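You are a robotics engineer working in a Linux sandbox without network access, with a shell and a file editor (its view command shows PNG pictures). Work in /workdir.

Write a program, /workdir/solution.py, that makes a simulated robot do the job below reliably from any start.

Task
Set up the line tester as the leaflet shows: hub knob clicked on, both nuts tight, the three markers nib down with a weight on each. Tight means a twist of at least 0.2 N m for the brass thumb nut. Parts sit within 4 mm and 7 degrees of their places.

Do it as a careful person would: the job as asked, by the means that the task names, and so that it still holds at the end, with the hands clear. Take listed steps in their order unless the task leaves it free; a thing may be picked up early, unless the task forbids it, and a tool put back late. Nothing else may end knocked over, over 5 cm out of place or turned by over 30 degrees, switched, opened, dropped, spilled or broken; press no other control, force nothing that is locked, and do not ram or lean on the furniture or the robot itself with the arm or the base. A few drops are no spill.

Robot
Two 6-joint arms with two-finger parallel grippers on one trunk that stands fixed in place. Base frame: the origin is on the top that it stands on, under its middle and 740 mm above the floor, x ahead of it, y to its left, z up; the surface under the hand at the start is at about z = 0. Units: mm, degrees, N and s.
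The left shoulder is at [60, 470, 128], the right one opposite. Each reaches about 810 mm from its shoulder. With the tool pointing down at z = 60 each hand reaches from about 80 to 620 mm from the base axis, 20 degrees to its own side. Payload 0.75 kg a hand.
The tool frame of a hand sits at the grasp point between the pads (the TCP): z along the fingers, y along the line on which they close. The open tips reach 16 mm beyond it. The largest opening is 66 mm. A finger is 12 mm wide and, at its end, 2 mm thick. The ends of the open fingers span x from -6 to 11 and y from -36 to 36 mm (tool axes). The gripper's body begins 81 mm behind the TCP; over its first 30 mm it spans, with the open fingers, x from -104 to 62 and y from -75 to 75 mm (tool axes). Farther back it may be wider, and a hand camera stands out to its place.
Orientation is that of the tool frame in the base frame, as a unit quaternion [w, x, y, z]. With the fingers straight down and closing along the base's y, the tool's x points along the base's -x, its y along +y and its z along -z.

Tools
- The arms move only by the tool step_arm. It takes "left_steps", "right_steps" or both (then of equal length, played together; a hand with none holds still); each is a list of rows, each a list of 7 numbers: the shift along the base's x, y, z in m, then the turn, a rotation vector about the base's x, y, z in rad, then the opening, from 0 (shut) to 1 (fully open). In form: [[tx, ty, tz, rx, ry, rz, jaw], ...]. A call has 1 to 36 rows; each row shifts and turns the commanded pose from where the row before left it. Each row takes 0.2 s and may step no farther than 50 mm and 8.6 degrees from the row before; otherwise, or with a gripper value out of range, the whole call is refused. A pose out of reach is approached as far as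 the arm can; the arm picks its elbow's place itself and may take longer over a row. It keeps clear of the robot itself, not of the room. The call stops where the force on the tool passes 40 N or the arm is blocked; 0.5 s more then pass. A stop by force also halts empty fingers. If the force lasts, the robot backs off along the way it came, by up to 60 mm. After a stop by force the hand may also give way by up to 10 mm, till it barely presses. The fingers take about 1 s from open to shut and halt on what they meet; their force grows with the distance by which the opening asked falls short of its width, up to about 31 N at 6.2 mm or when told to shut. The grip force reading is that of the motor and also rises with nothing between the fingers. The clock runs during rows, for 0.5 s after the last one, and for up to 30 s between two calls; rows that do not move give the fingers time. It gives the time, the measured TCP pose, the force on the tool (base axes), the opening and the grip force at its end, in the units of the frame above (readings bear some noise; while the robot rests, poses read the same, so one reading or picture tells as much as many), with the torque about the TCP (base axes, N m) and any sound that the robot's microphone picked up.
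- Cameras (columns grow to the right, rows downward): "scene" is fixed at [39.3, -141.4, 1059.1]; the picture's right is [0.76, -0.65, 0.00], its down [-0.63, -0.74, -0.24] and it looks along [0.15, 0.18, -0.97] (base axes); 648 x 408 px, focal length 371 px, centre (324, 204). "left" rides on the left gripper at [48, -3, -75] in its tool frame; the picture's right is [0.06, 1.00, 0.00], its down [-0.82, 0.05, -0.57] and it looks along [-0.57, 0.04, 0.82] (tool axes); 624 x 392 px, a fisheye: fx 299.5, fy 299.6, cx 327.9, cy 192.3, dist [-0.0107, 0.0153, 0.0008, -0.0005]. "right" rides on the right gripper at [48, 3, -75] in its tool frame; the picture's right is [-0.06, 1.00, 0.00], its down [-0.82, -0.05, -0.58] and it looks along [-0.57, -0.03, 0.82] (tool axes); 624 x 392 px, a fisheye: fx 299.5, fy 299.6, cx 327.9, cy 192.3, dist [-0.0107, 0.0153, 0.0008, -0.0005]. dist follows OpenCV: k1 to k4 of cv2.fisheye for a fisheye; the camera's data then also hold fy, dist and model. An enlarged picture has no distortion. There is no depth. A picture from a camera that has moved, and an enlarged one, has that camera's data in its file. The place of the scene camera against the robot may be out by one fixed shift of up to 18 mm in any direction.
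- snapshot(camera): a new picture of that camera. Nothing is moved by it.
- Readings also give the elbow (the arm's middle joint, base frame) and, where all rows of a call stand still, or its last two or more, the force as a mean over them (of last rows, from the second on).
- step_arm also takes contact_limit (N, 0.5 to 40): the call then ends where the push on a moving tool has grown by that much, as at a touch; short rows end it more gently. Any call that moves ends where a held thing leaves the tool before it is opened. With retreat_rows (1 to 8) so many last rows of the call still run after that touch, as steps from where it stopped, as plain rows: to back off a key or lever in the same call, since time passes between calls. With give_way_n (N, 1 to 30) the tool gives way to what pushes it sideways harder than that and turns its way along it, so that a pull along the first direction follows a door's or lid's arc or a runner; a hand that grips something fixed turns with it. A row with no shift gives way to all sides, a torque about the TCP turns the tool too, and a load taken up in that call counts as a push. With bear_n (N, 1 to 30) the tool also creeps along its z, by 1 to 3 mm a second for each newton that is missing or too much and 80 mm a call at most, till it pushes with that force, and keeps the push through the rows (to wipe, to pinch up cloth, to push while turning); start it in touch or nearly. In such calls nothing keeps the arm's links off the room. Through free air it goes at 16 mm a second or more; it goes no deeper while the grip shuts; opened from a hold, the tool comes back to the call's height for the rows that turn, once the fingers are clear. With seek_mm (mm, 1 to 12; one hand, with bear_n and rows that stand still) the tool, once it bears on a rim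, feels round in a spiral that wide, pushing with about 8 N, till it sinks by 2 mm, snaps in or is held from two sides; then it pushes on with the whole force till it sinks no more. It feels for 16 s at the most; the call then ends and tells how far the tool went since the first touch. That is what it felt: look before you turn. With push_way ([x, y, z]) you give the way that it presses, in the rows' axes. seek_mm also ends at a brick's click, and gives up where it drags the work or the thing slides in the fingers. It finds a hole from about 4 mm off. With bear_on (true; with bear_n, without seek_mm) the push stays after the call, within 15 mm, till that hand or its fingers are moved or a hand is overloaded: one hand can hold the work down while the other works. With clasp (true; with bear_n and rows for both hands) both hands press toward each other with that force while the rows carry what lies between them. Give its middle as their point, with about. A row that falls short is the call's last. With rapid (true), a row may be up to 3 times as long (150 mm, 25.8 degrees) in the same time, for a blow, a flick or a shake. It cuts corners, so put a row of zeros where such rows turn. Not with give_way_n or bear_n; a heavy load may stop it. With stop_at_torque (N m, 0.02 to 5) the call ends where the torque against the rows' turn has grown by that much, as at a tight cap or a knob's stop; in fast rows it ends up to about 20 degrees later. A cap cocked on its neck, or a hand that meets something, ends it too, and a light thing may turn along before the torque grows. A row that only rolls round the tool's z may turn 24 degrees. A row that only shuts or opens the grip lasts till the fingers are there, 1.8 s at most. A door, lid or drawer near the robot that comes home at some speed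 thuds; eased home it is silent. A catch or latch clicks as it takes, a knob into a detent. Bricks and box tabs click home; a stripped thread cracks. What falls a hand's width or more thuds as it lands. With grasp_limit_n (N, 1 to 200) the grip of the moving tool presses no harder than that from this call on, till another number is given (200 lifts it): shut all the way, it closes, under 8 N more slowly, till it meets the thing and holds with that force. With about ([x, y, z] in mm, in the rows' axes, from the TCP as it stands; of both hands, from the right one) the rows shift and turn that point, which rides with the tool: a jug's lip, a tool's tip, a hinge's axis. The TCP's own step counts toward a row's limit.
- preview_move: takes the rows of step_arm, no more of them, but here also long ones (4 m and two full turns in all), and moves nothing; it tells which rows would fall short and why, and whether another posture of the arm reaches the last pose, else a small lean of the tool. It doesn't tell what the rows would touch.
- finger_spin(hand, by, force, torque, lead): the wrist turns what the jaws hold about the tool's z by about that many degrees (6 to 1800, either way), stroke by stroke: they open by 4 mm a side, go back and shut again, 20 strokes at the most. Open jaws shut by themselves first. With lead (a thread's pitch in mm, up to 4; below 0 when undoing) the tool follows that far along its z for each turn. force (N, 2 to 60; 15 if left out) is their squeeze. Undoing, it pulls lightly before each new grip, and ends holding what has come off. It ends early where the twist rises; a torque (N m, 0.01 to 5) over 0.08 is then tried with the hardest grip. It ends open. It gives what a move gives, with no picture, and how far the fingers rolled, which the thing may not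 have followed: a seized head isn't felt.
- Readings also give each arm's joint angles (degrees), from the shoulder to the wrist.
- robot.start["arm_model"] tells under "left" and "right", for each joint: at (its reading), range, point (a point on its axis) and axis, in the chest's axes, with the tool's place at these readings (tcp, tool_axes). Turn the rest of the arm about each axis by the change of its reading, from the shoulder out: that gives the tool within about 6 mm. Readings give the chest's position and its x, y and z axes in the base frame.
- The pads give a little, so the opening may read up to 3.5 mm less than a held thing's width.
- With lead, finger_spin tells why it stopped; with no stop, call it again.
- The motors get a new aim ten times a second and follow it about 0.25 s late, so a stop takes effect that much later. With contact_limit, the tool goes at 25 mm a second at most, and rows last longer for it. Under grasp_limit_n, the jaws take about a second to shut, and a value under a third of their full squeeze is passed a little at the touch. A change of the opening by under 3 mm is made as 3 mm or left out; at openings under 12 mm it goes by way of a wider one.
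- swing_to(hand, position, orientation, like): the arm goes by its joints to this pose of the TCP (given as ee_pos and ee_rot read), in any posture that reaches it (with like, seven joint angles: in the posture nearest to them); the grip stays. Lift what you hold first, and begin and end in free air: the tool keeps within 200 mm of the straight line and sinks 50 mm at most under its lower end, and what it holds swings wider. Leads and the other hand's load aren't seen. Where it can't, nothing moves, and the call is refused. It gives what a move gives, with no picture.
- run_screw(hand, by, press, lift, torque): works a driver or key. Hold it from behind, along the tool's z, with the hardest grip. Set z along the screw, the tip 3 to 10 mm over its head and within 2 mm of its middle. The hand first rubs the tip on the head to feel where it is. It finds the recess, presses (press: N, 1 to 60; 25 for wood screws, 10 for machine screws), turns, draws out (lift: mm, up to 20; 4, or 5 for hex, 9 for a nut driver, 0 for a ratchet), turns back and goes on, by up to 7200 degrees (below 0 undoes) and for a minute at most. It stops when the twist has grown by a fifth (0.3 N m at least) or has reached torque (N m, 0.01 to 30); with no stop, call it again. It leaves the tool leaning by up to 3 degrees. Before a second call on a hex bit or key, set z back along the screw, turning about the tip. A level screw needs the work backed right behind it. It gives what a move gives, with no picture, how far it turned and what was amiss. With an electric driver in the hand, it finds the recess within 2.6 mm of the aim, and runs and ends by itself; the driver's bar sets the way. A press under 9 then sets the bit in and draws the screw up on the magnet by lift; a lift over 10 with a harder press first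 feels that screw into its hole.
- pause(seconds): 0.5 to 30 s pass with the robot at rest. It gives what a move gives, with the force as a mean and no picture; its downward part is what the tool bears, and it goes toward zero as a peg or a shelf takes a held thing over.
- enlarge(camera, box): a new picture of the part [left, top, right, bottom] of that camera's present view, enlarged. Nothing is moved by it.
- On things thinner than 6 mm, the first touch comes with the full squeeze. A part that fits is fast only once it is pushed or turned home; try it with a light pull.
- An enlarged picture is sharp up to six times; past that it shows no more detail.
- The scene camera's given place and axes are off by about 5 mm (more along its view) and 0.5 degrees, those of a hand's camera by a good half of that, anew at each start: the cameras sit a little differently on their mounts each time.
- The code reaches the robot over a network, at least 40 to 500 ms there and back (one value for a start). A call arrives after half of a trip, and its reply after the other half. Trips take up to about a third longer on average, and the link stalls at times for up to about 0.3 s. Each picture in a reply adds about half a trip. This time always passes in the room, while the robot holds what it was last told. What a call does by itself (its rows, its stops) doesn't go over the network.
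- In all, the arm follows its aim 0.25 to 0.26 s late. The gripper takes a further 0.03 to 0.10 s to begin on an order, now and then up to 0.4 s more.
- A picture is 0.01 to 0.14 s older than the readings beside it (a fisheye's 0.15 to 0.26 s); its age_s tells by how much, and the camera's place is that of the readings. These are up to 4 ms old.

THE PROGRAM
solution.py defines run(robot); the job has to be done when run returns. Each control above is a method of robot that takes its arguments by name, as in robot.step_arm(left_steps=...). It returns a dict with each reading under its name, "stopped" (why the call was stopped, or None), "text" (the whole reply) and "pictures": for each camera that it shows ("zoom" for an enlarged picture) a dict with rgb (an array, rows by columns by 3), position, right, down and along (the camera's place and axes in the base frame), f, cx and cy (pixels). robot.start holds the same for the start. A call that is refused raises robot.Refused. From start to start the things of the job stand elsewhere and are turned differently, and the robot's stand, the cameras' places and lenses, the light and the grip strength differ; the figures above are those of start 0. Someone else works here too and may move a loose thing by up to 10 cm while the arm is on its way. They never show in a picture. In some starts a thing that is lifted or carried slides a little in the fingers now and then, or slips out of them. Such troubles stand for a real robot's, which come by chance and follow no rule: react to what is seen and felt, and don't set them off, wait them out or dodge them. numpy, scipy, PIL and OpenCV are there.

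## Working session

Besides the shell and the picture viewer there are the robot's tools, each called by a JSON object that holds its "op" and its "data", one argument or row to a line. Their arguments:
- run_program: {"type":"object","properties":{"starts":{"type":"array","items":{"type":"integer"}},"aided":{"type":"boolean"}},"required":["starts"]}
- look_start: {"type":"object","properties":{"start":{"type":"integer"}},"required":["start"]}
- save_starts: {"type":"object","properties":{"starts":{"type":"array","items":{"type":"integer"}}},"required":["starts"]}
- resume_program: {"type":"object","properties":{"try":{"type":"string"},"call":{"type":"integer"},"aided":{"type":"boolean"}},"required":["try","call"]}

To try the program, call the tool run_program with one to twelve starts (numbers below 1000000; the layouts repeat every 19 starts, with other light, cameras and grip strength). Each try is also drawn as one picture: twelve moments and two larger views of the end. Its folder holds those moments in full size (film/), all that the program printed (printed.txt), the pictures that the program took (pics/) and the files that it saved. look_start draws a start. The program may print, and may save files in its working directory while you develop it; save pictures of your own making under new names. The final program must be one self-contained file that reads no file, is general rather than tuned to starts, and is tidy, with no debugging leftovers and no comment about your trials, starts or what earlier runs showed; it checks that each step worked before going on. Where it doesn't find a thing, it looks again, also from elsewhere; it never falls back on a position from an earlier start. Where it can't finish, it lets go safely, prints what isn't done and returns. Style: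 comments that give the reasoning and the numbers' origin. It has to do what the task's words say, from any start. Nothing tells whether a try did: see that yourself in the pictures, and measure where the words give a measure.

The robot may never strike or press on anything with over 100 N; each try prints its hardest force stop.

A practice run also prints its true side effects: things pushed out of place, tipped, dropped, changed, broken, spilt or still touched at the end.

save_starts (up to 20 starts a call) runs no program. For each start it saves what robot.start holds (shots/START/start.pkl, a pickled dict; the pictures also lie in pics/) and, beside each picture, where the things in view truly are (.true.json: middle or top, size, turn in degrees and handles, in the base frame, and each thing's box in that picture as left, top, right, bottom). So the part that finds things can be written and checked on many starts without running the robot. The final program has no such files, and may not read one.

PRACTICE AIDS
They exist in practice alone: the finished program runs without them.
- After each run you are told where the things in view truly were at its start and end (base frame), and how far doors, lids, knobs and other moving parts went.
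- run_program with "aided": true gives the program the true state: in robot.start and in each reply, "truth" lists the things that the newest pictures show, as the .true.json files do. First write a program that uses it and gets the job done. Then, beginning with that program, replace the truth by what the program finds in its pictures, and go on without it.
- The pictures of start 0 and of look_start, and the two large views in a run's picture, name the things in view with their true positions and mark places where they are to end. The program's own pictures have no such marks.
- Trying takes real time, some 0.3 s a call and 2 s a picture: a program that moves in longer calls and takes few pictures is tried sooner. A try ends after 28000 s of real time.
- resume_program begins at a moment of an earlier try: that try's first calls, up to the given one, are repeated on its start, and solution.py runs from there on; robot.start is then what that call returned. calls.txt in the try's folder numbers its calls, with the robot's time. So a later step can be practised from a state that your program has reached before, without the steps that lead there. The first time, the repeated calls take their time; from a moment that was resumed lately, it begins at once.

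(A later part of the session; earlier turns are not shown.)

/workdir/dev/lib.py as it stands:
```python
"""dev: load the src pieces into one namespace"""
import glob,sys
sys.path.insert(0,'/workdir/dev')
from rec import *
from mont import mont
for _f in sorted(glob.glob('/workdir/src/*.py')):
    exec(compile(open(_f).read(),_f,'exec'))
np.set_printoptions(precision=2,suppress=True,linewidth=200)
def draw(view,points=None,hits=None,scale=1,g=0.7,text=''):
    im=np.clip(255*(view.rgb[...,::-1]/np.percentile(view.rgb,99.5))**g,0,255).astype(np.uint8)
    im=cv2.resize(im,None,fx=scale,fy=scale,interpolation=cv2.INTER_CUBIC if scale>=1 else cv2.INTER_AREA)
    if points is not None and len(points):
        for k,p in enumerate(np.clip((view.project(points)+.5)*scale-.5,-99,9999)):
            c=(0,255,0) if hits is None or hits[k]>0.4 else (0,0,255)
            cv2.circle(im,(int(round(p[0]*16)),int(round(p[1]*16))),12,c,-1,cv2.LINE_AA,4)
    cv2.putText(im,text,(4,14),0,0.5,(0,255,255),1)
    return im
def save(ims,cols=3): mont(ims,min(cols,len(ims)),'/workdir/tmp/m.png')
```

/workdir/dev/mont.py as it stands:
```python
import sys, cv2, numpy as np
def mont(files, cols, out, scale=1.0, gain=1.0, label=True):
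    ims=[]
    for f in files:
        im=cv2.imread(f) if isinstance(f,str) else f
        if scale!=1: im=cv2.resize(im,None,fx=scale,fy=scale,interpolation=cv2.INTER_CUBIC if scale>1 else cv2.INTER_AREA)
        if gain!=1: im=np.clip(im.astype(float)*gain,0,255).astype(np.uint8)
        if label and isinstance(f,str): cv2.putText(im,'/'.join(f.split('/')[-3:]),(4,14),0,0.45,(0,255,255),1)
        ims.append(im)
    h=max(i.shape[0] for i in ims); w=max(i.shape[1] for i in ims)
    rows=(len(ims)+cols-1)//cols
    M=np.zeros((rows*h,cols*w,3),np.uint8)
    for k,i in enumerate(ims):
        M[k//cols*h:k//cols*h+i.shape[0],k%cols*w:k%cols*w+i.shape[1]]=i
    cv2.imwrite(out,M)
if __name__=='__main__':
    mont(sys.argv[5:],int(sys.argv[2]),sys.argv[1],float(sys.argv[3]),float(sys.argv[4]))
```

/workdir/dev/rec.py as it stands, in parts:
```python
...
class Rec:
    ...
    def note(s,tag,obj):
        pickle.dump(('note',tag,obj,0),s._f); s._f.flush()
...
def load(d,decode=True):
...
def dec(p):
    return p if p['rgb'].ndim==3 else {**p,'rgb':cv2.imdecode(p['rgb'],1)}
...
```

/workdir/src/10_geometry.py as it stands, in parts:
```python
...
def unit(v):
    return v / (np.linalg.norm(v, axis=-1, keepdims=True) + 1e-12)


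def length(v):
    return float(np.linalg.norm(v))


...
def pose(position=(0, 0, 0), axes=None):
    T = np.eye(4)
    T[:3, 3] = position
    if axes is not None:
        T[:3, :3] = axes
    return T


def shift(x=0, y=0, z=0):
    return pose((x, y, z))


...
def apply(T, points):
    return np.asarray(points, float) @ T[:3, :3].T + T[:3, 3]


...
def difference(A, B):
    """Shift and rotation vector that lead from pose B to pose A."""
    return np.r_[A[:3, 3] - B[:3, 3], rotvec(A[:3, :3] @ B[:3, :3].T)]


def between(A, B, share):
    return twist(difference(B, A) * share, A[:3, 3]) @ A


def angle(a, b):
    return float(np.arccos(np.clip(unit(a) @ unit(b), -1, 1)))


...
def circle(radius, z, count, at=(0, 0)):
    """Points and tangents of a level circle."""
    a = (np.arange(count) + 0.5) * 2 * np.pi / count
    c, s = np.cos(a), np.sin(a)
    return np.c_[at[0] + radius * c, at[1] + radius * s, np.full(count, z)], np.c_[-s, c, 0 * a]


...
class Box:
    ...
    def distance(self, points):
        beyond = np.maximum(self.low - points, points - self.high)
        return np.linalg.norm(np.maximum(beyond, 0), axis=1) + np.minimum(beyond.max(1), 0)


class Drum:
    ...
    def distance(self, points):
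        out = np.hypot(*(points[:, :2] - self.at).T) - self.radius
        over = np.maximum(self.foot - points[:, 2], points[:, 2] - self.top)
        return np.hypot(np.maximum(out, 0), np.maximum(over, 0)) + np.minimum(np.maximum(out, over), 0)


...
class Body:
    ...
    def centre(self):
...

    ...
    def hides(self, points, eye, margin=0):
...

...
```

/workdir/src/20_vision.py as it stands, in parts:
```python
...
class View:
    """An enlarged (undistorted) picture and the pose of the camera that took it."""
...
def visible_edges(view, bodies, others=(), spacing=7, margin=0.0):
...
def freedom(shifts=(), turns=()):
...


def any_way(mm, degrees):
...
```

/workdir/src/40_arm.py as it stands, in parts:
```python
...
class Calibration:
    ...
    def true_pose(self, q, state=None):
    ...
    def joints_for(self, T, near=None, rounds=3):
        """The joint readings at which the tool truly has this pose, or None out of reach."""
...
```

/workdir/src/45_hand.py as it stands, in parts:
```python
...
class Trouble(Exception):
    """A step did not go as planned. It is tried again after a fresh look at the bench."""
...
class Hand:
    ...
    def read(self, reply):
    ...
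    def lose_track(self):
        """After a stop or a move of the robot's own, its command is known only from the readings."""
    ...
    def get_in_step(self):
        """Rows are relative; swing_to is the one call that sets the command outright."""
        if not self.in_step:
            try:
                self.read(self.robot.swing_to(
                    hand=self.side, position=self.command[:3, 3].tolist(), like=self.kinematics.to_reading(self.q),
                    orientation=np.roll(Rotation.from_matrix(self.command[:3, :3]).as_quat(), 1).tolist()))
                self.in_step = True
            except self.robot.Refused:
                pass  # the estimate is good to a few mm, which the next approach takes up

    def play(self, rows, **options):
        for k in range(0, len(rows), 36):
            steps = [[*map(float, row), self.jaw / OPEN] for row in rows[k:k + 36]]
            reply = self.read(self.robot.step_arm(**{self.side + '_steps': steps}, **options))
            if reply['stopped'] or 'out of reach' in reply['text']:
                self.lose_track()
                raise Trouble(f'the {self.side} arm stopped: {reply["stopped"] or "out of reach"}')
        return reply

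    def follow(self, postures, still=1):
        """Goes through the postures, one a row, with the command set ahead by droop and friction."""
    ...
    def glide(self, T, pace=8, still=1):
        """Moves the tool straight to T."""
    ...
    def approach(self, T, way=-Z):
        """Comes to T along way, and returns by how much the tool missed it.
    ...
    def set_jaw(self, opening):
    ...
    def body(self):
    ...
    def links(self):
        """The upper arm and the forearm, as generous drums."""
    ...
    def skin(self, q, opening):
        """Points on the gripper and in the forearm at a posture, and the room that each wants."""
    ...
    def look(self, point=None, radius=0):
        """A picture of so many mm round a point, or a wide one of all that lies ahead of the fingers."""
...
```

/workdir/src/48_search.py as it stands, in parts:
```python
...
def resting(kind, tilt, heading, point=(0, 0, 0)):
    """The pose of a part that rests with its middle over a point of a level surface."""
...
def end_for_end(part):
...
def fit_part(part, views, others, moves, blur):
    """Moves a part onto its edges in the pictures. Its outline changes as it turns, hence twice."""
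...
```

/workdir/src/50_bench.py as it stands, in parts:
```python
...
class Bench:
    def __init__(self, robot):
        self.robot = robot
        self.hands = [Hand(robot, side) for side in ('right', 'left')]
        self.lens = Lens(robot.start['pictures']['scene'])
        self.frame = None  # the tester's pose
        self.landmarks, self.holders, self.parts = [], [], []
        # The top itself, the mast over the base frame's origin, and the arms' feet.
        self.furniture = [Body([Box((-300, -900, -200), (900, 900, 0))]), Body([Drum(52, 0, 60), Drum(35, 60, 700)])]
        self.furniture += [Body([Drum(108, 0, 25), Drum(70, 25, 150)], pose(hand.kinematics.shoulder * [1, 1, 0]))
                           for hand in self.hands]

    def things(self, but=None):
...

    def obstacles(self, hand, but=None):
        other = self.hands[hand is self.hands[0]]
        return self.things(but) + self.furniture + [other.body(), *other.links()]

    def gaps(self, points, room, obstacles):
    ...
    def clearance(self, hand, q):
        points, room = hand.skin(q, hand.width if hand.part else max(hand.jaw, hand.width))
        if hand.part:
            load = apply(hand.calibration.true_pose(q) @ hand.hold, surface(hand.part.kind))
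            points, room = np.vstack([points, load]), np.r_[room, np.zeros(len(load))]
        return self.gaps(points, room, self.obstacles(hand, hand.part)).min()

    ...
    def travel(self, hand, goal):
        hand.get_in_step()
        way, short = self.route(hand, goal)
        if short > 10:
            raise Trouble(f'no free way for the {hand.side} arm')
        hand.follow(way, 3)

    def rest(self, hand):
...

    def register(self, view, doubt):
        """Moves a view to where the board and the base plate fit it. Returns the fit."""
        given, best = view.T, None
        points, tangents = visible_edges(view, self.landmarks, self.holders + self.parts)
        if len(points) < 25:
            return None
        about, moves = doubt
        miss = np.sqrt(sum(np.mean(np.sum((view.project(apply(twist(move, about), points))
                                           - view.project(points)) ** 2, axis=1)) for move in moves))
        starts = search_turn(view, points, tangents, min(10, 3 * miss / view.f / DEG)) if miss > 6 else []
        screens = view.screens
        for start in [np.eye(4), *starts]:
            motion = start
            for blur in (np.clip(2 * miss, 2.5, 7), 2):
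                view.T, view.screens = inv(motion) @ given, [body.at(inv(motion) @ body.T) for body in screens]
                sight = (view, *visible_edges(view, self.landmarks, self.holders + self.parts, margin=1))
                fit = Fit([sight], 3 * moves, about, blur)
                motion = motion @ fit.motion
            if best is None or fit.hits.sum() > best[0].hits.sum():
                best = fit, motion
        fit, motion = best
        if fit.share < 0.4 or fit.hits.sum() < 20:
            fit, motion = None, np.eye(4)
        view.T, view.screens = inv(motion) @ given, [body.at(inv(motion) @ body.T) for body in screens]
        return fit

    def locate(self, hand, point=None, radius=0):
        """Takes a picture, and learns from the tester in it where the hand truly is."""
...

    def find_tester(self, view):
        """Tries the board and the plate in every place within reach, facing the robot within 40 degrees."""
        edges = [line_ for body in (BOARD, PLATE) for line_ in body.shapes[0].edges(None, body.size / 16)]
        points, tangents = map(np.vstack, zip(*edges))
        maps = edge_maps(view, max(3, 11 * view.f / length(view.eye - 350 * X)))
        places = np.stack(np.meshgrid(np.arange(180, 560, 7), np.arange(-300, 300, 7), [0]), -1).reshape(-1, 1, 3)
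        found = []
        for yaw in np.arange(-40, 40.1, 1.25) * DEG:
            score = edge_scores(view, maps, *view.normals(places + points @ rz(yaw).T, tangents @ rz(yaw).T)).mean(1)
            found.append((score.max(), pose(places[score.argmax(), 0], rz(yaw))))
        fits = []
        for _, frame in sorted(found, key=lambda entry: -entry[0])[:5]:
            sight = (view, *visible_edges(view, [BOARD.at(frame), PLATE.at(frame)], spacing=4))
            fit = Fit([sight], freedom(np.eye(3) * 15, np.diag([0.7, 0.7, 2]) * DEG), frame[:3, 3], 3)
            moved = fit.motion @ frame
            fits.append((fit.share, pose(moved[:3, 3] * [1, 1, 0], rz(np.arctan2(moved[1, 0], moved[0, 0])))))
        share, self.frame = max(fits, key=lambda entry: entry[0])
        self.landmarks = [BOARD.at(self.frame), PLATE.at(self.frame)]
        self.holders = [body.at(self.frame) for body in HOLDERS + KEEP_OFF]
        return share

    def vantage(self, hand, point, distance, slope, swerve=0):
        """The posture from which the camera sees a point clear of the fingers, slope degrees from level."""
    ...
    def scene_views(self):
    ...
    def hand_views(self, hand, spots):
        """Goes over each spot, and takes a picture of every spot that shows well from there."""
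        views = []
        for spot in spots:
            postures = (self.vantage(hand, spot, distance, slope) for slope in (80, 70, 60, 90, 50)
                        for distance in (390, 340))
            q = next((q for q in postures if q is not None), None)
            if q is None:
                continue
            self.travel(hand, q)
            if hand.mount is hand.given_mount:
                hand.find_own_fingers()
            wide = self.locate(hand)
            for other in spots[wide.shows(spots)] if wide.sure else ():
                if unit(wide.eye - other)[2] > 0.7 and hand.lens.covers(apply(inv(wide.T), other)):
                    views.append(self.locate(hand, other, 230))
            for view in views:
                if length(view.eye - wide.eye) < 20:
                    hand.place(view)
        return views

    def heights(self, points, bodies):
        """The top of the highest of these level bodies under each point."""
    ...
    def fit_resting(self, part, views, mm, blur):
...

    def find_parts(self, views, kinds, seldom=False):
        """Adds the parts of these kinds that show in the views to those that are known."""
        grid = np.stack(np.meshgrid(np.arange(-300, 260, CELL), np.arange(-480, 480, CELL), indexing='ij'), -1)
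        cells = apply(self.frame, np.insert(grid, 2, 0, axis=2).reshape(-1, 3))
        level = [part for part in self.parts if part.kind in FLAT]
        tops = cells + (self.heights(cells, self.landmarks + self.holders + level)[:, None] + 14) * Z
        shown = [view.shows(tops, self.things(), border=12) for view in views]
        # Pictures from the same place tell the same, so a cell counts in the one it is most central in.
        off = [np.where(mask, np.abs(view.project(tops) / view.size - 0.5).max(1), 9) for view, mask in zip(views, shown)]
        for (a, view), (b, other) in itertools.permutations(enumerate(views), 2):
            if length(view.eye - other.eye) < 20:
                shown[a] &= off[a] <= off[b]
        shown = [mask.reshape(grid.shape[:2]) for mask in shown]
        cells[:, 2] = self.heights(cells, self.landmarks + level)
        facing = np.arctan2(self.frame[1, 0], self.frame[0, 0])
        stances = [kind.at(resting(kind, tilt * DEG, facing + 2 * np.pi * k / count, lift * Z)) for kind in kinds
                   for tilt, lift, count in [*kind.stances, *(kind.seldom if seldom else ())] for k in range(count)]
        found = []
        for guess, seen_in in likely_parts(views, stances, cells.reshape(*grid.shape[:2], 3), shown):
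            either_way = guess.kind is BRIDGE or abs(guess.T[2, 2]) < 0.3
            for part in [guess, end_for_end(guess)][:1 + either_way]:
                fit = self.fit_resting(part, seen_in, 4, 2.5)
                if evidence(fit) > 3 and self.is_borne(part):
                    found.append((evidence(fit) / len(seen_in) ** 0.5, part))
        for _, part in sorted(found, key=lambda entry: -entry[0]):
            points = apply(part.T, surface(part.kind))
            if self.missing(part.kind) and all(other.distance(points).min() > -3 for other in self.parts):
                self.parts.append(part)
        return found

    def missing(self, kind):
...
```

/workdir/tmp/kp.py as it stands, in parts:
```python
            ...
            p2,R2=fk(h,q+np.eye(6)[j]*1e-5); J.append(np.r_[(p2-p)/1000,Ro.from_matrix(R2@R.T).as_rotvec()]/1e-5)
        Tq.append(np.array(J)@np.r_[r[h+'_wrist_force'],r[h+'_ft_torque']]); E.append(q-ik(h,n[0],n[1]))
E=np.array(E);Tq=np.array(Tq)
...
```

```bash
cd /workdir && python - <<'E'
p='/workdir/src/50_bench.py'; s=open(p).read()
s=s.replace('''    def find_parts(self, views, kinds, seldom=False):
        """Adds the parts of these kinds that show in the views to those that are known."""
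        grid = np.stack(np.meshgrid(np.arange(-300, 260, CELL), np.arange(-480, 480, CELL), indexing='ij'), -1)
''','''    def find_parts(self, views, kinds, seldom=False, near=None):
        """Adds the parts of these kinds that show in the views to those that are known."""
        middle, half = ((-20, 0), (280, 480)) if near is None else (apply(inv(self.frame), near), (36, 36))
        grid = np.stack(np.meshgrid(*(np.arange(m - h, m + h, CELL) for m, h in zip(middle, half)), indexing='ij'), -1)
''')
s=s.replace('''        hand.follow(way, 3)
''','''        hand.trim = hand.trim / 2
        hand.follow(way, 3)
''')
s+='''
    def survey(self):
        """Forgets where the loose parts were, and finds them anew with all three cameras."""
        self.parts = [part for part in self.parts if part.mounted]
        views = []
        for hand, side in zip(self.hands, (-1, 1)):
            spots = [(x, side * y, 0) for x, y in ((-130, 110), (90, 110), (70, 330), (-130, 330))]
            self.rest(self.hands[side < 0])
            views += self.hand_views(hand, apply(self.frame, spots))
        self.rest(self.hands[1])
        views += self.scene_views()
        for kinds, seldom in itertools.product((FLAT, SMALL), (False, True)):
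            kinds = [kind for kind in kinds if self.missing(kind)]
            if kinds:
                self.find_parts(views, kinds, seldom)
        return views

    def close_views(self, hand, part):
        """Pictures of a part from three sides, as far apart as the arm can manage."""
        views, ways = [], []
        postures = [self.vantage(hand, part.centre, 230, slope, swerve)
                    for slope in (45, 62, 80) for swerve in range(-180, 180, 30)]
        eyes = [(q, (hand.calibration.true_pose(q) @ hand.mount)[:3, 3]) for q in postures if q is not None]
        eyes = [(q, unit(eye - part.centre)) for q, eye in eyes
                if not any(body.hides(part.centre[None], eye, 3)[0] for body in self.things(part))]
        for _ in range(min(3, len(eyes))):
            # First along its axis, which shows which end is which.
            q, way = max(eyes, key=lambda eye: min([angle(eye[1], way) for way in ways] or [abs(eye[1] @ part.T[:3, 2])]))
            ways.append(way)
            self.travel(hand, q)
            self.locate(hand)
            views.append(hand.look(part.centre, 70 + part.size))
        return views

    def inspect(self, hand, part):
        """Looks closely at a part that does not simply stand, and returns it as found."""
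        views = self.close_views(hand, part)
        self.parts.remove(part)
        known = len(self.parts)
        self.find_parts(views, [part.kind], True, part.centre)
        if len(self.parts) == known:
            raise Trouble(f'the {part.name} is not where it was')
        return self.parts[known]
'''
open(p,'w').write(s)
E
cat > src/60_plan.py <<'E'
# ---------------------------------------------------------------------------
# Planning: which hand takes a part, how, and where it is set down in between.
# ---------------------------------------------------------------------------

SPARE = 10  # the jaws open this much wider than a part: five times the hand's error on each side


@functools.lru_cache(None)
def holds(kind):
    """Poses of a part in the tool's frame: its axis crosses the pads, at every 10 degrees."""
    spins = (90, -90) if kind is BRIDGE else (0,)
    return [pose(PAD * (Z if kind is NUT and not pitch else 1), ry((180 + pitch) * DEG) @ rz(spin * DEG)) @ shift(z=-grip)
            for pitch in (0, *range(10, 360, 10)) for grip in kind.grips for spin in spins]


def pick_rise(part):
    """How far a part is lifted straight up: a marker has to leave its block."""
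    return 70 if part.kind in MARKERS.values() else 35


class Planner:
    def __init__(self, bench):
        self.bench = bench

    def reach(self, hand, tools):
        """The cost of keeping near the joints' stops along these poses, and the first posture."""
        postures = [None]
        for tool in tools:
            postures.append(hand.calibration.joints_for(tool, postures[-1], 1))
            if hand.kinematics.room(postures[-1]) < 3:
                return np.inf, None
        room, q = min(map(hand.kinematics.room, postures[1:])), postures[1]
        return 4 * np.exp(-room / 6) + 0.1 * (abs(q[3]) + abs(q[5])), q

    def squeeze(self, hand, q, opening, obstacles, rises=(0,)):
        """The cost of coming near to things, in a posture and above it."""
        points, room = hand.skin(q, opening)
        gaps = self.bench.gaps(np.vstack([points + rise * Z for rise in rises]), np.tile(room, len(rises)), obstacles)
        return 3 * np.exp(-gaps / 2.5).sum() if gaps.min() > 0.4 else np.inf

    def station(self, hand, part, T, hold, rise):
        """The best turn about a part's axis from which to hold it at T: the cost and the tool's pose."""
        options = []
        for spin in range(0, 1 if part.kind is BRIDGE else 360, 15):
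            tool = T @ pose(axes=rz(spin * DEG)) @ inv(hold)
            if tool[2, 2] < -0.42 and abs(tool[2, 1]) < 0.3:
                cost, q = self.reach(hand, (tool, shift(z=rise) @ tool))
                # A steep tool is steadier, and a camera that looks down sees more of the board.
                cost += 2.5 * (1 + tool[2, 2]) + 3 * abs(tool[2, 1]) + 1 + (tool @ hand.mount)[2, 2]
                options.append((cost, q, tool))
        best, obstacles = (np.inf, None), self.bench.obstacles(hand, part) + [part.at(T)]
        for cost, q, tool in sorted(options, key=lambda option: option[0]):
            if cost + 0.4 < best[0] and cost + self.squeeze(hand, q, part.width + SPARE, obstacles) < best[0]:
                cost += self.squeeze(hand, q, part.width + SPARE, obstacles, (0, 14, 30))
                best = min(best, (cost, tool), key=lambda entry: entry[0])
        return best

    def stations(self, part, T, rise, only=None):
        """For each hand and hold with which a part can be had at T, the cost and the tool's pose."""
        keys = only or itertools.product(self.bench.hands, range(len(holds(part.kind))))
        found = {(hand, k): self.station(hand, part, T, holds(part.kind)[k], rise) for hand, k in keys}
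        return {key: entry for key, entry in found.items() if entry[1] is not None}

    def free_spots(self, part):
        """Level, roomy places: one near the part, and three that both arms reach."""
        bench = self.bench
        spots = apply(bench.frame, list(itertools.product(range(-240, 130, 12), range(-360, 361, 12), [0])))
        rim = circle(part.size + 10, 0, 8)[0]
        around = np.array([bench.heights(spots + step, bench.landmarks + bench.holders[:len(HOLDERS)]) for step in rim])
        spots = (spots + around[0][:, None] * Z)[(np.ptp(around, axis=0) < 1) & (around[0] < PLATE_TOP + 1)]
        room = np.min([body.distance(spots + 15 * Z) for body in bench.things(part)[2:] + bench.furniture[1:]], axis=0)
        wishes = [part.centre, *(np.array([260, y, 0]) for y in (0, -110, 110))]
        best = {np.argmax(np.minimum(room, 55 + part.size) - 0.2 * np.linalg.norm(spots - wish, axis=1)) for wish in wishes}
        return [spots[k] for k in best if room[k] > part.size + 10]

    def first_leg(self, part, seat, rise):
        """Cost, hand, hold, the tool's pose at the pick, and the part's next place on its way to the seat.

        A part that neither hand can take there in one hold is set down on the way, standing or
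        lying, and taken anew: that passes it to the other hand, or turns it over.
        """
        starts = [part.T] + [end_for_end(part).T] * (part.kind is SLEEVE and part.T[2, 2] < 0.5)
        only = [(hand, 0) for hand in self.bench.hands] if part.kind is NUT else None  # spun about the tool's z
        places = [(T, self.stations(part, T, pick_rise(part))) for T in starts]
        onward = [(0, seat, self.stations(part, seat, rise, only))]

        def best_leg(stations):
            legs = [(4 + rest + cost + there[key][0], key[0], holds(part.kind)[key[1]], tool, T)
                    for rest, T, there in onward for key, (cost, tool) in stations.items() if key in there]
            return min(legs, key=lambda leg: leg[0], default=(np.inf,))

        if min(best_leg(stations)[0] for _, stations in places) > 13:
            stances = [(0, 0)] + [(90, heading) for heading in range(0, 360, 45)] * (part.T[2, 2] < 0.5)
            poses = [resting(part.kind, tilt * DEG, heading * DEG, spot)
                     for spot in self.free_spots(part) for tilt, heading in stances]
            stops = [(T, self.stations(part, T, 35)) for T in poses]
            for _ in range(2):
                onward = onward[:1] + [(best_leg(stations)[0], T, stations) for T, stations in stops]
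        return min((best_leg(stations) for _, stations in places), key=lambda leg: leg[0])
E
cat > src/70_job.py <<'E'
# ---------------------------------------------------------------------------
# The job.
# ---------------------------------------------------------------------------

class Job:
    def __init__(self, robot):
        self.robot = robot
        self.bench = Bench(robot)
        self.planner = Planner(self.bench)

    def settle(self, hand, tool, within, point=PAD):
        """Brings the tool down to a pose until a point of it is within so many mm, sideways."""
        for _ in range(6):
            hand.approach(tool)
            miss = apply(hand.T, point) - apply(tool, point)
            if length(miss[:2]) < within and abs(miss[2]) < 2:
                break

    def go_over(self, hand, tool, rise):
        self.bench.rest(self.bench.hands[hand is self.bench.hands[0]])
        q = hand.calibration.joints_for(tool)
        if q is None:
            raise Trouble(f'a pose is out of the {hand.side} arm\'s reach')
        self.bench.travel(hand, hand.joints_for(shift(z=rise) @ tool, q))

    def measure(self, hand, part, mm=3):
        """Fits a resting part in a fresh close-up. Returns whether it is there."""
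        view = hand.look(part.centre, 55 + part.size)
        fit = self.bench.fit_resting(part, [view], mm, min(10, mm * view.f / length(part.centre - view.eye)))
        return fit.share > 0.4

    def measure_hold(self, hand):
        """Fits the part between the fingers: it can slide along the pads and swivel between them."""
        part = hand.part
        if abs(hand.width - part.width + 1) > 4:
            hand.part = None
            raise Trouble(f'the {part.name} slipped out')
        view = hand.look(apply(hand.T @ hand.hold, part.middle), 45 + part.size)
        x, y, z = hand.T[:3, :3].T
        moves = freedom([3 * x, 0.7 * y, 3 * z], np.array([1.5 * x, 6 * y, 1.5 * z]) * DEG)
        fit = fit_part(part, [view], self.bench.things(part), moves, 8)
        hand.hold = inv(hand.T) @ part.T
        return fit

    def pick(self, hand, part, tool):
        grip = inv(part.T) @ tool
        over = apply(part.T, part.corners)[:, 2].max() - apply(tool, PAD)[2] + 9  # tips level with its top
        hand.jaw = min(OPEN, part.width + SPARE)
        self.go_over(hand, tool, over + 20)
        self.bench.locate(hand)
        if not self.measure(hand, part):
            raise Trouble(f'the {part.name} is not where it was')
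        tool = part.T @ grip
        self.settle(hand, shift(z=over + 3) @ tool, 1.2)
        hand.glide(tool)
        miss = hand.T[:3, 3] - tool[:3, 3]
        if length(miss) > 1.3:
            hand.glide(pose(-miss) @ tool)
        hand.set_jaw(0)
        hand.part, hand.hold = part, inv(hand.T) @ part.T
        hand.hold[1, 3] -= apply(hand.hold, part.middle)[1]
        hand.glide(shift(z=pick_rise(part)) @ tool, still=3)
        self.measure_hold(hand)

    def put(self, hand, place, depth=0, host=None):
        """Lowers the held part to a place, of which the last depth mm are on or in the host."""
        part = hand.part
        tool = self.planner.station(hand, part, place, hand.hold, depth + 15)[1]
        if tool is None:
            raise Trouble(f'the {part.name} sits too far askew in the fingers')
        place = tool @ hand.hold
        self.go_over(hand, tool, depth + 20)
        self.bench.locate(hand)
        self.measure_hold(hand)
        if host:
            before = host.T
            self.measure(hand, host, 1.5)
            mouth = apply(place, depth * Z)
            place = pose(apply(host.T @ inv(before), mouth) - mouth) @ place
        tool, foot = place @ inv(hand.hold), hand.hold[:3, 3]
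        hand.approach(shift(z=depth + 10) @ tool)
        self.settle(hand, shift(z=depth + 4) @ tool, 0.7, foot)
        for level in sorted({max(depth - 8, -3), -3}, reverse=True):
            hand.glide(shift(z=level) @ tool, 5)
            for radius in (1, 1.8, 2.6):
                if apply(hand.T, foot)[2] - place[2, 3] < max(level, -1.5) + 3.5:
                    break
                turns = np.arange(1, 17) * np.pi / 6
                hand.follow([hand.joints_for(shift(radius * np.cos(a), radius * np.sin(a), level - 3) @ tool)
                             for a in turns] + [hand.joints_for(shift(z=level) @ tool)])
        return apply(hand.T, foot)[2] - place[2, 3]

    def let_go(self, hand):
        part, hand.part = hand.part, None
        part.T = hand.T @ hand.hold
        hand.set_jaw(part.width + SPARE)
        over = apply(part.T, part.corners)[:, 2].max() - apply(hand.T, PAD)[2] + 9
        hand.glide(shift(z=over + 20) @ hand.calibration.true_pose(hand.wanted), still=3)
        self.bench.locate(hand)
        if not self.measure(hand, part):
            raise Trouble(f'the {part.name} is not where it was put')

    def press_home(self, hand):
        reply = hand.play([np.zeros(6)] * 25, bear_n=28, push_way=[0, 0, -1])
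        hand.lose_track()
        hand.get_in_step()
        return reply

    def tighten(self, hand):
        for _ in range(5):
            reply = hand.read(self.robot.finger_spin(hand=hand.side, by=1800, force=15, torque=0.3, lead=1.25))
            if reply['stopped'] or 'twist' in reply['text']:
                break
        hand.lose_track()
        return reply

    def bring(self, kind, seat, depth, host=None):
        """Takes a loose part of this kind to its seat, by way of other places if need be."""
        bench = self.bench
        loose = [part for part in bench.parts if part.kind is kind and not part.mounted]
        part = min(loose, key=lambda part: length(part.centre - seat[:3, 3]))
        for _ in range(5):
            if abs(part.T[2, 2]) < 0.99:
                hand = min(bench.hands, key=lambda hand: length(hand.kinematics.shoulder - part.centre))
                bench.rest(bench.hands[hand is bench.hands[0]])
                part = bench.inspect(hand, part)
            leg = self.planner.first_leg(part, seat, depth + 20)
            if len(leg) == 1:
                raise Trouble(f'no way to take the {part.name}')
            _, hand, hold, tool, place = leg
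            part.T = tool @ hold
            self.pick(hand, part, tool)
            if place is seat:
                self.put(hand, seat, depth, host)
                if kind is KNOB:
                    self.press_home(hand)
                if kind is NUT:
                    self.tighten(hand)
                    hand.hold = inv(hand.T) @ seat
                self.let_go(hand)
                part.mounted = True
                return part
            self.put(hand, place)
            self.let_go(hand)

    def begin(self):
        bench = self.bench
        for hand in bench.hands:
            bench.rest(hand)
        view = View(self.robot.snapshot(camera='scene')['pictures']['scene'])
        view.screens = [body for hand in bench.hands for body in (hand.body(), *hand.links())]
        bench.find_tester(view)
        bench.survey()
E
python - <<'E'
p='/workdir/src/50_bench.py'; s=open(p).read()
s=s.replace('''    def obstacles(self, hand, but=None):
        other = self.hands[hand is self.hands[0]]
        return self.things(but) + self.furniture + [other.body(), *other.links()]
''','''    def other(self, hand):
        return self.hands[hand is self.hands[0]]
''').replace('''        return self.gaps(points, room, self.obstacles(hand, hand.part)).min()''','''        other = self.other(hand)
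        return self.gaps(points, room, self.things(hand.part) + self.furniture + [other.body(), *other.links()]).min()''').replace("self.rest(self.hands[side < 0])","self.rest(self.other(hand))")
open(p,'w').write(s)
p='/workdir/src/60_plan.py'; s=open(p).read()
s=s.replace("self.bench.obstacles(hand, part) + [part.at(T)]","self.bench.things(part) + self.bench.furniture + [part.at(T)]")
s=s.replace("[end_for_end(part).T] * (part.kind is SLEEVE and part.T[2, 2] < 0.5)","[end_for_end(part).T] * (part.kind is SLEEVE and toppled)").replace("* (part.T[2, 2] < 0.5)","* toppled").replace("        starts = [part.T]","        toppled = bool(part.T[2, 2] < 0.5)\n        starts = [part.T]")
open(p,'w').write(s)
p='/workdir/src/70_job.py'; s=open(p).read()
s=s.replace("self.bench.hands[hand is self.bench.hands[0]]","self.bench.other(hand)").replace("bench.hands[hand is bench.hands[0]]","bench.other(hand)")
open(p,'w').write(s)
E
cat > dev/instr.py <<'E'
"""dev only: logging wrappers + checkpoints"""
import sys; sys.path.insert(0,'/workdir/dev')
from lib import *
import lib, mytrace as tr, os, re
log,wrap=tr.log,tr.wrap
S=np.array([1,1,1,1/DEG,1/DEG,1/DEG]); G={}
def f(v): return '['+' '.join('%.1f'%x for x in v)+']'
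def tilt(T): return angle(T[:3,2],Z)/DEG
def vs_truth(part):
    B=G['bench']; off=np.array([359,-30 if B.frame[1,3]<20 else 70,0]); c=apply(inv(B.frame),part.centre)+off
    m=[(length(c-t['centre']),i,t) for i,t in enumerate(G.get('truth') or []) if part.name.split()[-1] in t['name']]
    s='%s rig%s t%.1f'%(part.name,f(c-off),tilt(part.T))
    if m and min(m)[0]<150: t=min(m)[2]; s+=' (err%s true t%d)'%(f(c-t['centre']),t['tilt'])
    return s
def extra(text): return ' | '.join(l for l in text.split('\n') if l and not re.match(r'(time|left_|right_|chest)',l))[:400]
def install(robot):
    rb=tr.Tr.rb=Rec(robot); put=rb._put
    def _put(name,k,r,dt):
        if isinstance(r,dict):
            if r.get('pictures'): G['truth']=r.get('truth')
            if name in('step_arm','finger_spin','swing_to') and extra(r['text']): log('   TEXT',name,extra(r['text']))
        elif isinstance(r,str): log('   ',name,r[:200])
        put(name,k,r,dt)
    rb._put=_put
    if G.get('done'): return rb
    G['done']=1
    wrap(Bench,'__init__',lambda r,b,s,*a: G.update(bench=s))
    def reg(r,b,s,v,d): log('   reg',r and (round(r.share,2),r.count),f(apply(v.T@inv(b),d[0])-d[0]),f(difference(v.T,b)[3:]/DEG))
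    wrap(Bench,'register',reg,lambda s,v,d:v.T)
    wrap(Bench,'route',lambda r,b,s,h,g: r[1]>0 and log('   route',h.side,len(r[0]),'short',round(r[1],1)))
    wrap(Hand,'follow',lambda r,b,s,*a,**k: tr.Tr.rb.note('ctl',(s.side,s.wanted,s.heading,s.trim,s.q)))
    wrap(Hand,'approach',lambda r,b,s,*a,**k: log('     appr',f(r*S)))
    wrap(Hand,'glide',lambda r,b,s,T,*a,**k: log('     glide',f(difference(s.T,T)*S),'F',f(r[s.side+'_wrist_force'])))
    wrap(Hand,'set_jaw',lambda r,b,s,o: log('     jaw',o,s.width,r[s.side+'_grip_force']))
    wrap(Hand,'find_own_fingers',lambda r,b,s: log('   fingers',r,f(difference(inv(s.given_mount)@s.mount,np.eye(4))*S)))
    def vi(r,b,s,p): s.call=tr.Tr.rb.n
    wrap(View,'__init__',vi)
    wrap(Bench,'find_tester',lambda r,b,s,v: log('tester',round(r,2),f(s.frame[:3,3])))
    def fp(r,b,s,views,kinds,seldom=False,near=None):
        ev={id(p):e for e,p in r}
        if views is not G.get('views'): G['views']=views; tr.Tr.rb.note('survey',(s.frame,[(v.call,v.T,[(b.size,b.T) for b in v.screens]) for v in views],near,[(p.name,p.T,p.mounted) for p in s.parts[:b]]))
        log('  found','; '.join('%s %s t%d e%d'%(p.name.split()[-1][:4],np.round(apply(inv(s.frame),p.centre)).astype(int).tolist(),tilt(p.T),ev[id(p)]) for p in s.parts[b:]),'| rivals',[(round(e),round(tilt(p.T))) for e,p in sorted(r,key=lambda x:-x[0])[1:4]] if near is not None else '')
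    wrap(Bench,'find_parts',fp,lambda s,*a,**k:len(s.parts))
    fit0=lib.fit_part
    def fitp(part,views,*a,**k):
        r=fit0(part,views,*a,**k); G['fit']=(r,views); return r
    lib.fit_part=fitp
    def keep(tag,part):
        r,views=G['fit']; v=views[-1]; p,t=visible_edges(v,[part],G['bench'].things(part),5,.7); tr.Tr.rb.note('fit',(v.call,v.T,p,t,tag)); return '%.2f/%d'%(r.share,r.count)
    wrap(Job,'measure',lambda r,b,s,h,p,*a,**k: log('  measure',keep('m',p),'moved',f(p.centre-b),vs_truth(p)),lambda s,h,p,*a,**k:p.centre)
    wrap(Job,'measure_hold',lambda r,b,s,h,*a,**k: log('  hold',keep('h',h.part),'w',h.width,'moved',f(apply(h.hold@inv(b),PAD)-PAD),f(difference(h.hold,b)[3:]/DEG),vs_truth(h.part)),lambda s,h,*a,**k:h.hold)
    def leg(r,b,s,p,seat,*a,**k):
        log(' leg',p.name,'cost %.1f'%r[0],*([r[1].side,'alpha %d'%(angle(r[2][:3,2],-Z)/DEG+.5),'tool tilt %d'%(180.5-tilt(r[3])),'seat' if r[4] is seat else 'via %s t%d'%(f(apply(inv(s.bench.frame),r[4][:3,3])),tilt(r[4]))] if len(r)>1 else []))
    wrap(Planner,'first_leg',leg)
    wrap(Job,'put',lambda r,b,s,h,*a,**k: log('  put ->',r,'tool tilt %d'%(180.5-tilt(h.T)),'q',np.round(h.q/DEG).astype(int)))
    wrap(Trouble,'__init__',lambda r,b,s,*a: log('TROUBLE',*a))
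    return rb
NAMES={k.name:k for k in FLAT+SMALL}
class P(pickle.Pickler):
    def persistent_id(s,o):
        if isinstance(o,Rec): return 'robot'
        if isinstance(o,Kind) and o.kind is o: return o.name
class U(pickle.Unpickler):
    def persistent_load(s,k): return tr.Tr.rb if k=='robot' else NAMES[k]
def checkpoint(job,tag):
    with open('ck_%s.pkl'%tag,'wb') as fh: P(fh).dump(job)
    log('CHECKPOINT',tag)
def restore(path):
    job=U(open(path,'rb')).load(); G['bench']=job.bench
    for p in job.bench.parts:
        for k,v in p.kind.__dict__.items():
            if k not in('T','mounted'): setattr(p,k,v)
    return job
E
cat > dev/fits.py <<'E'
"""fits.py RUNDIR cols scale call... : pictures (with logged fits) -> tmp/m.png"""
import sys; sys.path.insert(0,'/workdir/dev')
from lib import *
d=sys.argv[1]; d=d if '/' in d else glob.glob('/workdir/runs/'+d+'*')[0]
L=load(d,False); calls=[e for e in L if e[0]!='note']; fits={e[2][0]:e[2] for e in L if e[0]=='note' and e[1]=='fit'}; ims=[]
for c in map(int,sys.argv[4:]):
    v=View(dec(list(calls[c][2]['pictures'].values())[0])); p=h=None
    if c in fits and len(fits[c][2]):
        _,v.T,p,t,tag=fits[c]; h=Fit([(v,p,t)],any_way(.001,.0001),v.eye,.8).hits
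    ims.append(draw(v,p,h,scale=float(sys.argv[3]),text=str(c)))
save(ims,int(sys.argv[2]))
E
cat > solution.py <<'E'
import sys; sys.path.insert(0,'/workdir/dev')
from instr import *
def run(robot):
    rb=install(robot); job=Job(rb); job.begin(); F=job.bench.frame; checkpoint(job,'a')
    job.bring(RING,F@shift(z=21),20); checkpoint(job,'b')
    t=job.bring(TURNTABLE,F@shift(z=29),12); checkpoint(job,'c')
    job.bring(KNOB,t.T@shift(z=10),20,t); checkpoint(job,'d')
    for y in POSTS: job.bring(SLEEVE,F@shift(0,y,21),88)
    checkpoint(job,'e')
    b=job.bring(BRIDGE,F@shift(z=79),30); checkpoint(job,'f')
E
```

```text
(no output)
```

{"op": "run_program", "data": {
  "starts": [5],
  "aided": true
}}

```text
start 5: the program crashed; ended at 484 s after 183 calls; force stops 0; side effects: none; picture: runs/009_start5/film.png
truly, at the start (base frame, mm): bearing ring middle [315.0, -200.0, 13.0], turned 172.0 degrees; black turntable middle [395.0, 296.0, 24.0], turned 90.0 degrees; round test card middle [409.0, -300.0, 40.0], turned -90.0 degrees; spacer sleeve middle [282.0, -300.0, 38.0], turned 73.0 degrees; spacer sleeve middle [416.0, -440.0, 10.0], turned -1.0 degrees; yellow bridge middle [209.0, -30.0, 25.0], turned -90.0 degrees; guide bush middle [214.0, -205.0, 23.0], turned -90.0 degrees; black sample marker middle [268.0, 245.0, 82.0], turned -90.0 degrees; steel weight middle [485.0, 136.0, 20.0], turned -100.0 degrees; guide bush middle [321.0, -254.0, 23.0], turned -161.0 degrees; blue sample marker middle [268.0, 186.0, 82.0], turned -90.0 degrees; steel weight middle [277.0, 369.0, 12.0], turned -3.0 degrees; guide bush middle [232.0, -262.0, 23.0], turned 26.0 degrees; red sample marker middle [268.0, 305.0, 82.0], turned -90.0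 degrees; steel weight middle [194.0, 328.0, 20.0], turned 135.0 degrees; red hub knob middle [214.0, -375.0, 21.0], turned -90.0 degrees
truly, at the end (base frame, mm): black turntable middle [360.0, -29.0, 44.0], turned -150.0 degrees; round test card middle [409.0, -300.0, 40.0], turned -90.0 degrees; spacer sleeve middle [359.0, -143.0, 50.0], turned 88.0 degrees; spacer sleeve middle [120.0, -238.0, 10.0], turned -2.0 degrees; yellow bridge middle [209.0, -30.0, 25.0], turned -90.0 degrees; guide bush middle [214.0, -205.0, 23.0], turned -90.0 degrees; black sample marker middle [268.0, 246.0, 82.0], turned -90.0 degrees; steel weight middle [485.0, 136.0, 20.0], turned -100.0 degrees; blue sample marker middle [268.0, 186.0, 82.0], turned -90.0 degrees; steel weight middle [277.0, 369.0, 12.0], turned -3.0 degrees; guide bush middle [232.0, -262.0, 23.0], turned 26.0 degrees; red sample marker middle [268.0, 306.0, 82.0], turned -90.0 degrees; steel weight middle [194.0, 328.0, 20.0], turned 135.0 degrees; red hub knob middle [360.0, -29.0, 51.0], turned 45.0 degrees; brass thumb nut middle [345.0, -394.0, 17.0], turned -103.0 degrees; brass thumb nut middle [224.0, 238.0, 17.0], turned -144.0 degrees
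Traceback (most recent call last):
  File "solution.py", line 8, in run
    for y in POSTS: job.bring(SLEEVE,F@shift(0,y,21),88)
                    ~~~~~~~~~^^^^^^^^^^^^^^^^^^^^^^^^^^^
  File "/workdir/src/70_job.py", line 126, in bring
    part = bench.inspect(hand, part)
  File "/workdir/src/50_bench.py", line 292, in inspect
    raise Trouble(f'the {part.name} is not where it was')
lib.Trouble: the sleeve is not where it was
```

```bash
cd /workdir && sed -n '/found/,$p' runs/009_start5/trace.txt | cut -c1-200 | head -70
```

```text
  49   76    found brid [-150, 0, 25] t0 e205; card [50, -270, 40] t0 e153; turn [36, 326, 24] t0 e112 | rivals 
  49   87    found ring [-44, -170, 13] t0 e47; bush [-38, -224, 23] t0 e46; bush [-127, -232, 23] t0 e43; bush [-145, -175, 24] t0 e40; mark [-91, 215, 81] t0 e34; nut [-14, -364, 16] t0 e34; mark [-
  49   87  CHECKPOINT a
  49   89   leg bearing ring cost 7.3 right alpha 0 tool tilt 0 seat
  50   99     TEXT step_arm right joints allow a turn about the tool's z of: [210.0, -130.0]
  51  100     reg (0.95, 57) [0.6 -0.2 2.1] [-0.2 -0.2 0.2]
  52  101    measure 0.88/165 moved [0.2 0.8 -1.3] bearing ring rig[-43.7 -169.3 12.0] t0.1 (err[0.3 0.7 -1.0] true t0)
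  53  103     TEXT step_arm right joints allow a turn about the tool's z of: [210.0, -130.0]
  53  103       appr [1.1 -1.1 -0.7 -0.2 -0.0 -0.2]
  54  104     TEXT step_arm right joints allow a turn about the tool's z of: [210.0, -130.0]
  54  104       appr [0.1 0.4 -0.0 0.2 -0.1 -0.0]
  55  105     TEXT step_arm right joints allow a turn about the tool's z of: [210.0, -130.0]
  55  105       glide [-0.2 0.1 -0.2 0.2 -0.1 0.1] F [0.9 1.2 3.5]
  56  107     TEXT step_arm right joints allow a turn about the tool's z of: [210.0, -130.0]
  56  107       jaw 0 30.5 32.8
  57  111     TEXT step_arm right joints allow a turn about the tool's z of: [210.0, -130.0]
  57  111       glide [-0.6 -1.8 -1.7 -0.5 0.4 -0.1] F [0.6 0.4 -5.7]
  58  112    hold 0.89/169 w 30.5 moved [-0.6 -0.3 -0.8] [-1.0 0.2 0.0] bearing ring rig[-44.2 -170.8 46.8] t1.7 (err[-0.2 0.2 -0.2] true t0)
  59  118     TEXT step_arm right joints allow a turn about the tool's z of: [170.0, -170.0]
  60  119     TEXT step_arm right joints allow a turn about the tool's z of: [170.0, -170.0]
  61  120     reg (0.91, 131) [0.1 -0.9 0.1] [0.0 -0.0 -0.1]
  62  121    hold 0.90/169 w 30.5 moved [-0.1 0.1 -0.1] [1.3 1.9 -0.2] bearing ring rig[-0.8 -0.5 66.1] t2.3 (err[0.2 -0.5 0.1] true t2)
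  63  123     TEXT step_arm right joints allow a turn about the tool's z of: [170.0, -170.0]
  63  123       appr [-0.4 0.5 -0.8 0.2 0.1 0.2]
  64  125     TEXT step_arm right joints allow a turn about the tool's z of: [170.0, -170.0]
  64  125       appr [0.4 -0.3 1.6 0.2 -0.3 -0.1]
  65  128     TEXT step_arm right joints allow a turn about the tool's z of: [170.0, -170.0]
  65  128       glide [-0.3 -0.0 1.2 0.1 -0.1 -0.1] F [1.3 2.0 3.4]
  66  133     TEXT step_arm right joints allow a turn about the tool's z of: [170.0, -170.0]
  66  133       glide [0.4 0.1 3.4 0.1 0.0 -0.2] F [-0.9 -1.9 9.7]
  66  133    put -> 0.4273226078850847 tool tilt 2 q [57 40 67 -2 70 -3]
  67  137     TEXT step_arm right joints allow a turn about the tool's z of: [170.0, -170.0]
  67  137       jaw 42 42.2 0.0
  68  141     TEXT step_arm right joints allow a turn about the tool's z of: [170.0, -170.0]
  68  141       glide [-0.4 -2.0 -3.4 -0.3 0.6 0.0] F [0.1 0.2 -4.9]
  69  142     reg (0.87, 161) [0.0 0.5 0.0] [-0.1 0.0 0.0]
  70  143    measure 0.86/150 moved [-0.7 0.1 -0.4] bearing ring rig[-0.3 0.2 25.0] t0.2 (err[-0.3 0.2 -0.0] true t0)
  70  143  CHECKPOINT b
  70  144   leg turntable cost 6.4 left alpha 10 tool tilt 10 seat
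  71  149     TEXT step_arm right joints allow a turn about the tool's z of: [170.0, -170.0]
  72  150     TEXT step_arm right joints allow a turn about the tool's z of: [170.0, -170.0]
  73  152     TEXT step_arm left joints allow a turn about the tool's z of: [170.0, -170.0]
  74  153     reg None [-0.0 0.0 -0.0] [0.0 0.0 0.0]
  75  154    measure 0.92/130 moved [0.1 0.0 -1.2] turntable rig[36.3 326.0 22.6] t0.2 (err[0.3 0.0 -1.4] true t0)
  76  155     TEXT step_arm left joints allow a turn about the tool's z of: [170.0, -170.0]
  76  155       appr [0.2 0.5 0.8 0.1 0.1 -0.2]
  77  156     TEXT step_arm left joints allow a turn about the tool's z of: [170.0, -170.0]
  77  156       glide [-0.4 -0.1 0.6 0.2 0.1 0.1] F [-0.2 -0.5 3.4]
  78  159     TEXT step_arm left joints allow a turn about the tool's z of: [170.0, -170.0]
  78  159       jaw 0 15.6 33.2
  79  163     TEXT step_arm left joints allow a turn about the tool's z of: [170.0, -170.0]
  79  163       glide [-2.3 1.1 -4.1 0.5 0.5 -0.3] F [1.5 -0.3 -8.2]
  80  164    hold 0.90/108 w 15.6 moved [0.1 0.1 0.1] [-0.0 -0.4 -0.0] turntable rig[34.4 327.1 53.5] t0.3 (err[0.4 0.1 -1.5] true t0)
  81  173     TEXT step_arm left joints allow a turn about the tool's z of: [310.0, -30.0]
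  82  176     TEXT step_arm left joints allow a turn about the tool's z of: [320.0, -30.0]
  83  177     reg (0.77, 45) [0.5 -2.3 -0.4] [-0.3 -0.4 -0.1]
  84  179    hold 0.90/108 w 15.6 moved [-0.0 -0.0 -0.0] [-0.0 -0.0 -0.0] turntable rig[-0.5 1.1 73.9] t0.3 (err[-0.5 0.1 -1.1] true t0)
  85  181     TEXT step_arm left joints allow a turn about the tool's z of: [320.0, -30.0]
  85  181       appr [-1.1 0.4 -1.1 0.0 0.1 0.0]
  86  183     TEXT step_arm left joints allow a turn about the tool's z of: [320.0, -30.0]
  86  183       appr [-0.6 0.3 0.2 -0.1 -0.0 0.1]
  87  185     TEXT step_arm left joints allow a turn about the tool's z of: [320.0, -30.0]
  87  185       glide [-0.5 -0.5 0.5 -0.0 -0.2 -0.1] F [0.5 -0.4 1.3]
  88  188     TEXT step_arm left joints allow a turn about the tool's z of: [320.0, -30.0]
  88  188       glide [-0.2 -0.7 2.9 -0.2 -0.2 -0.1] F [-1.9 2.6 3.9]
  88  188    put -> -0.041680170376437786 tool tilt 11 q [ -58   44   55   -3   70 -145]
  89  191     TEXT step_arm left joints allow a turn about the tool's z of: [320.0, -30.0]
  89  191       jaw 26 25.6 0.0
  90  192     TEXT step_arm left joints allow a turn about the tool's z of: [320.0, -30.0]
  90  192       glide [-0.7 0.1 -4.5 0.4 0.4 -0.0] F [2.4 -2.6 -3.7]
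```

```bash
cd /workdir && sed -i "s/r'(time|left_|right_|chest)'/r'(time|left_|right_|chest|\\\\w+ joints allow)'/" dev/instr.py && grep -v "joints allow[^|]*$" runs/009_start5/trace.txt | sed -n '/CHECKPOINT c/,$p' | grep -vE "appr|reg " | cut -c1-330
```

```text
  92  194  CHECKPOINT c
  92  195   leg hub knob cost 5.7 right alpha 10 tool tilt 10 seat
  97  205    measure 0.90/168 moved [0.4 -0.1 -0.9] hub knob rig[-144.8 -345.3 20.6] t0.1 (err[0.2 -0.3 -0.4] true t0)
 100  209       glide [0.1 -0.2 0.2 -0.0 -0.1 -0.2] F [0.0 1.2 3.9]
 101  212       jaw 0 26.2 33.6
 102  215       glide [-1.1 -1.1 0.5 0.2 -0.4 -0.1] F [0.5 0.5 -5.0]
 103  216    hold 0.67/181 w 26.2 moved [1.6 0.1 -2.7] [0.6 -4.6 0.1] hub knob rig[-146.2 -347.1 59.5] t5.0 (err[-0.2 -1.1 2.5] true t0)
 107  229    hold 0.59/174 w 26.2 moved [0.4 0.2 -0.6] [0.8 -0.5 0.3] hub knob rig[0.7 -0.3 93.6] t1.3 (err[0.7 -0.3 3.6] true t5)
 108  230    measure 1.00/83 moved [-0.0 -0.1 0.1] turntable rig[0.3 0.0 43.5] t0.2 (err[0.3 0.0 -0.5] true t0)
 111  239       glide [-0.0 -0.1 -0.0 0.1 -0.3 0.1] F [-0.6 2.2 3.5]
 112  248       glide [0.3 0.5 8.2 0.3 -0.8 -0.2] F [-1.6 0.2 16.1]
 115  302    put -> 5.272335522066925 tool tilt 16 q [  63   34   73  -18   66 -111]
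 116  323     TEXT step_arm right joints allow a turn about the tool's z of: [280.0, -60.0] | heard: snap
 118  330       jaw 38 38.2 0.0
 119  331       glide [-1.3 0.1 -4.9 -0.4 0.3 0.3] F [0.7 0.5 -5.2]
 121  333    measure 0.89/157 moved [-1.0 0.0 -2.2] hub knob rig[0.3 0.4 51.7] t0.1 (err[-0.7 -0.6 0.7] true t0)
 121  333  CHECKPOINT d
 121  334   leg sleeve cost 5.3 right alpha 10 tool tilt 10 seat
 125  341    measure 0.92/121 moved [1.7 1.8 3.6] sleeve rig[-75.4 -268.2 41.6] t0.1 (err[1.6 1.8 3.6] true t0)
 127  343       glide [0.6 -0.2 -0.1 0.1 0.0 -0.3] F [0.6 0.6 3.9]
 128  346       jaw 0 18.8 32.7
 129  349       glide [-0.5 -1.9 0.1 -0.3 0.0 -0.2] F [0.8 0.6 -5.2]
 130  350    hold 0.78/125 w 18.8 moved [0.2 -0.1 -1.2] [-0.7 -0.4 -0.1] sleeve rig[-76.5 -270.8 78.3] t0.4 (err[0.5 1.2 5.3] true t1)
 133  356    hold 0.71/122 w 18.8 moved [-0.8 -0.1 1.2] [0.1 0.5 -0.2] sleeve rig[-1.3 -116.7 154.7] t1.2 (err[-0.3 -0.7 -0.3] true t1)
 136  362       glide [0.3 -0.1 0.5 -0.1 -0.1 -0.4] F [0.8 1.5 3.5]
 137  375       glide [0.4 0.2 3.7 0.5 -0.2 -0.4] F [3.3 3.5 7.9]
 137  375    put -> 0.6618011499646812 tool tilt 9 q [50 28 81 -4 79 -9]
 138  378       jaw 30 29.8 0.0
 139  379       glide [-1.1 -1.8 -3.1 -0.4 0.5 -0.2] F [1.0 0.4 -4.8]
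 141  381    measure 0.82/95 moved [-0.5 -0.3 0.2] sleeve rig[-0.0 -113.9 50.9] t0.4 (err[-0.0 -0.9 0.9] true t0)
 152  402    found slee [56, -409, 10] t89 e6 | rivals [(4, 90)]
 152  412   leg sleeve cost 16.1 right alpha 90 tool tilt 0 via [-240.0 -233.0 9.7] t90
 155  421    measure 0.88/135 moved [0.2 0.9 2.2] sleeve rig[56.3 -408.2 12.6] t89.8 (err[-0.7 1.8 2.6] true t90)
 157  423       glide [0.5 -0.6 0.8 0.2 -0.2 -0.1] F [0.9 0.2 4.0]
 158  424       jaw 0 18.8 33.5
 159  426       glide [-1.6 -1.0 -1.3 0.1 0.3 -0.1] F [0.6 -0.3 -5.6]
 160  427    hold 0.66/105 w 18.8 moved [-3.0 -0.6 3.3] [0.1 -4.2 -1.0] sleeve rig[55.6 -406.1 42.4] t86.0 (err[0.6 4.9 -0.6] true t90)
 164  438    hold 0.43/108 w 18.8 moved [-0.5 0.1 2.7] [0.0 -5.0 0.1] sleeve rig[-239.7 -205.0 26.8] t85.1 (err[1.3 4.0 -4.2] true t86)
 167  444       glide [1.1 -0.8 0.6 -0.2 -0.4 -0.0] F [-0.3 0.6 6.8]
 167  444    put -> -2.309566637297097 tool tilt 9 q [ 80   0 134  -5  53  -8]
 168  445       jaw 30 29.7 0.1
 169  447       glide [-0.1 -2.0 0.6 -0.1 -0.3 0.1] F [0.0 0.4 -6.5]
 171  448    measure 0.80/144 moved [1.0 -2.3 3.9] sleeve rig[-237.8 -207.1 11.2] t89.5 (err[1.2 0.9 1.2] true t90)
 183  477    found  | rivals []
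 183  477  TROUBLE the sleeve is not where it was
```

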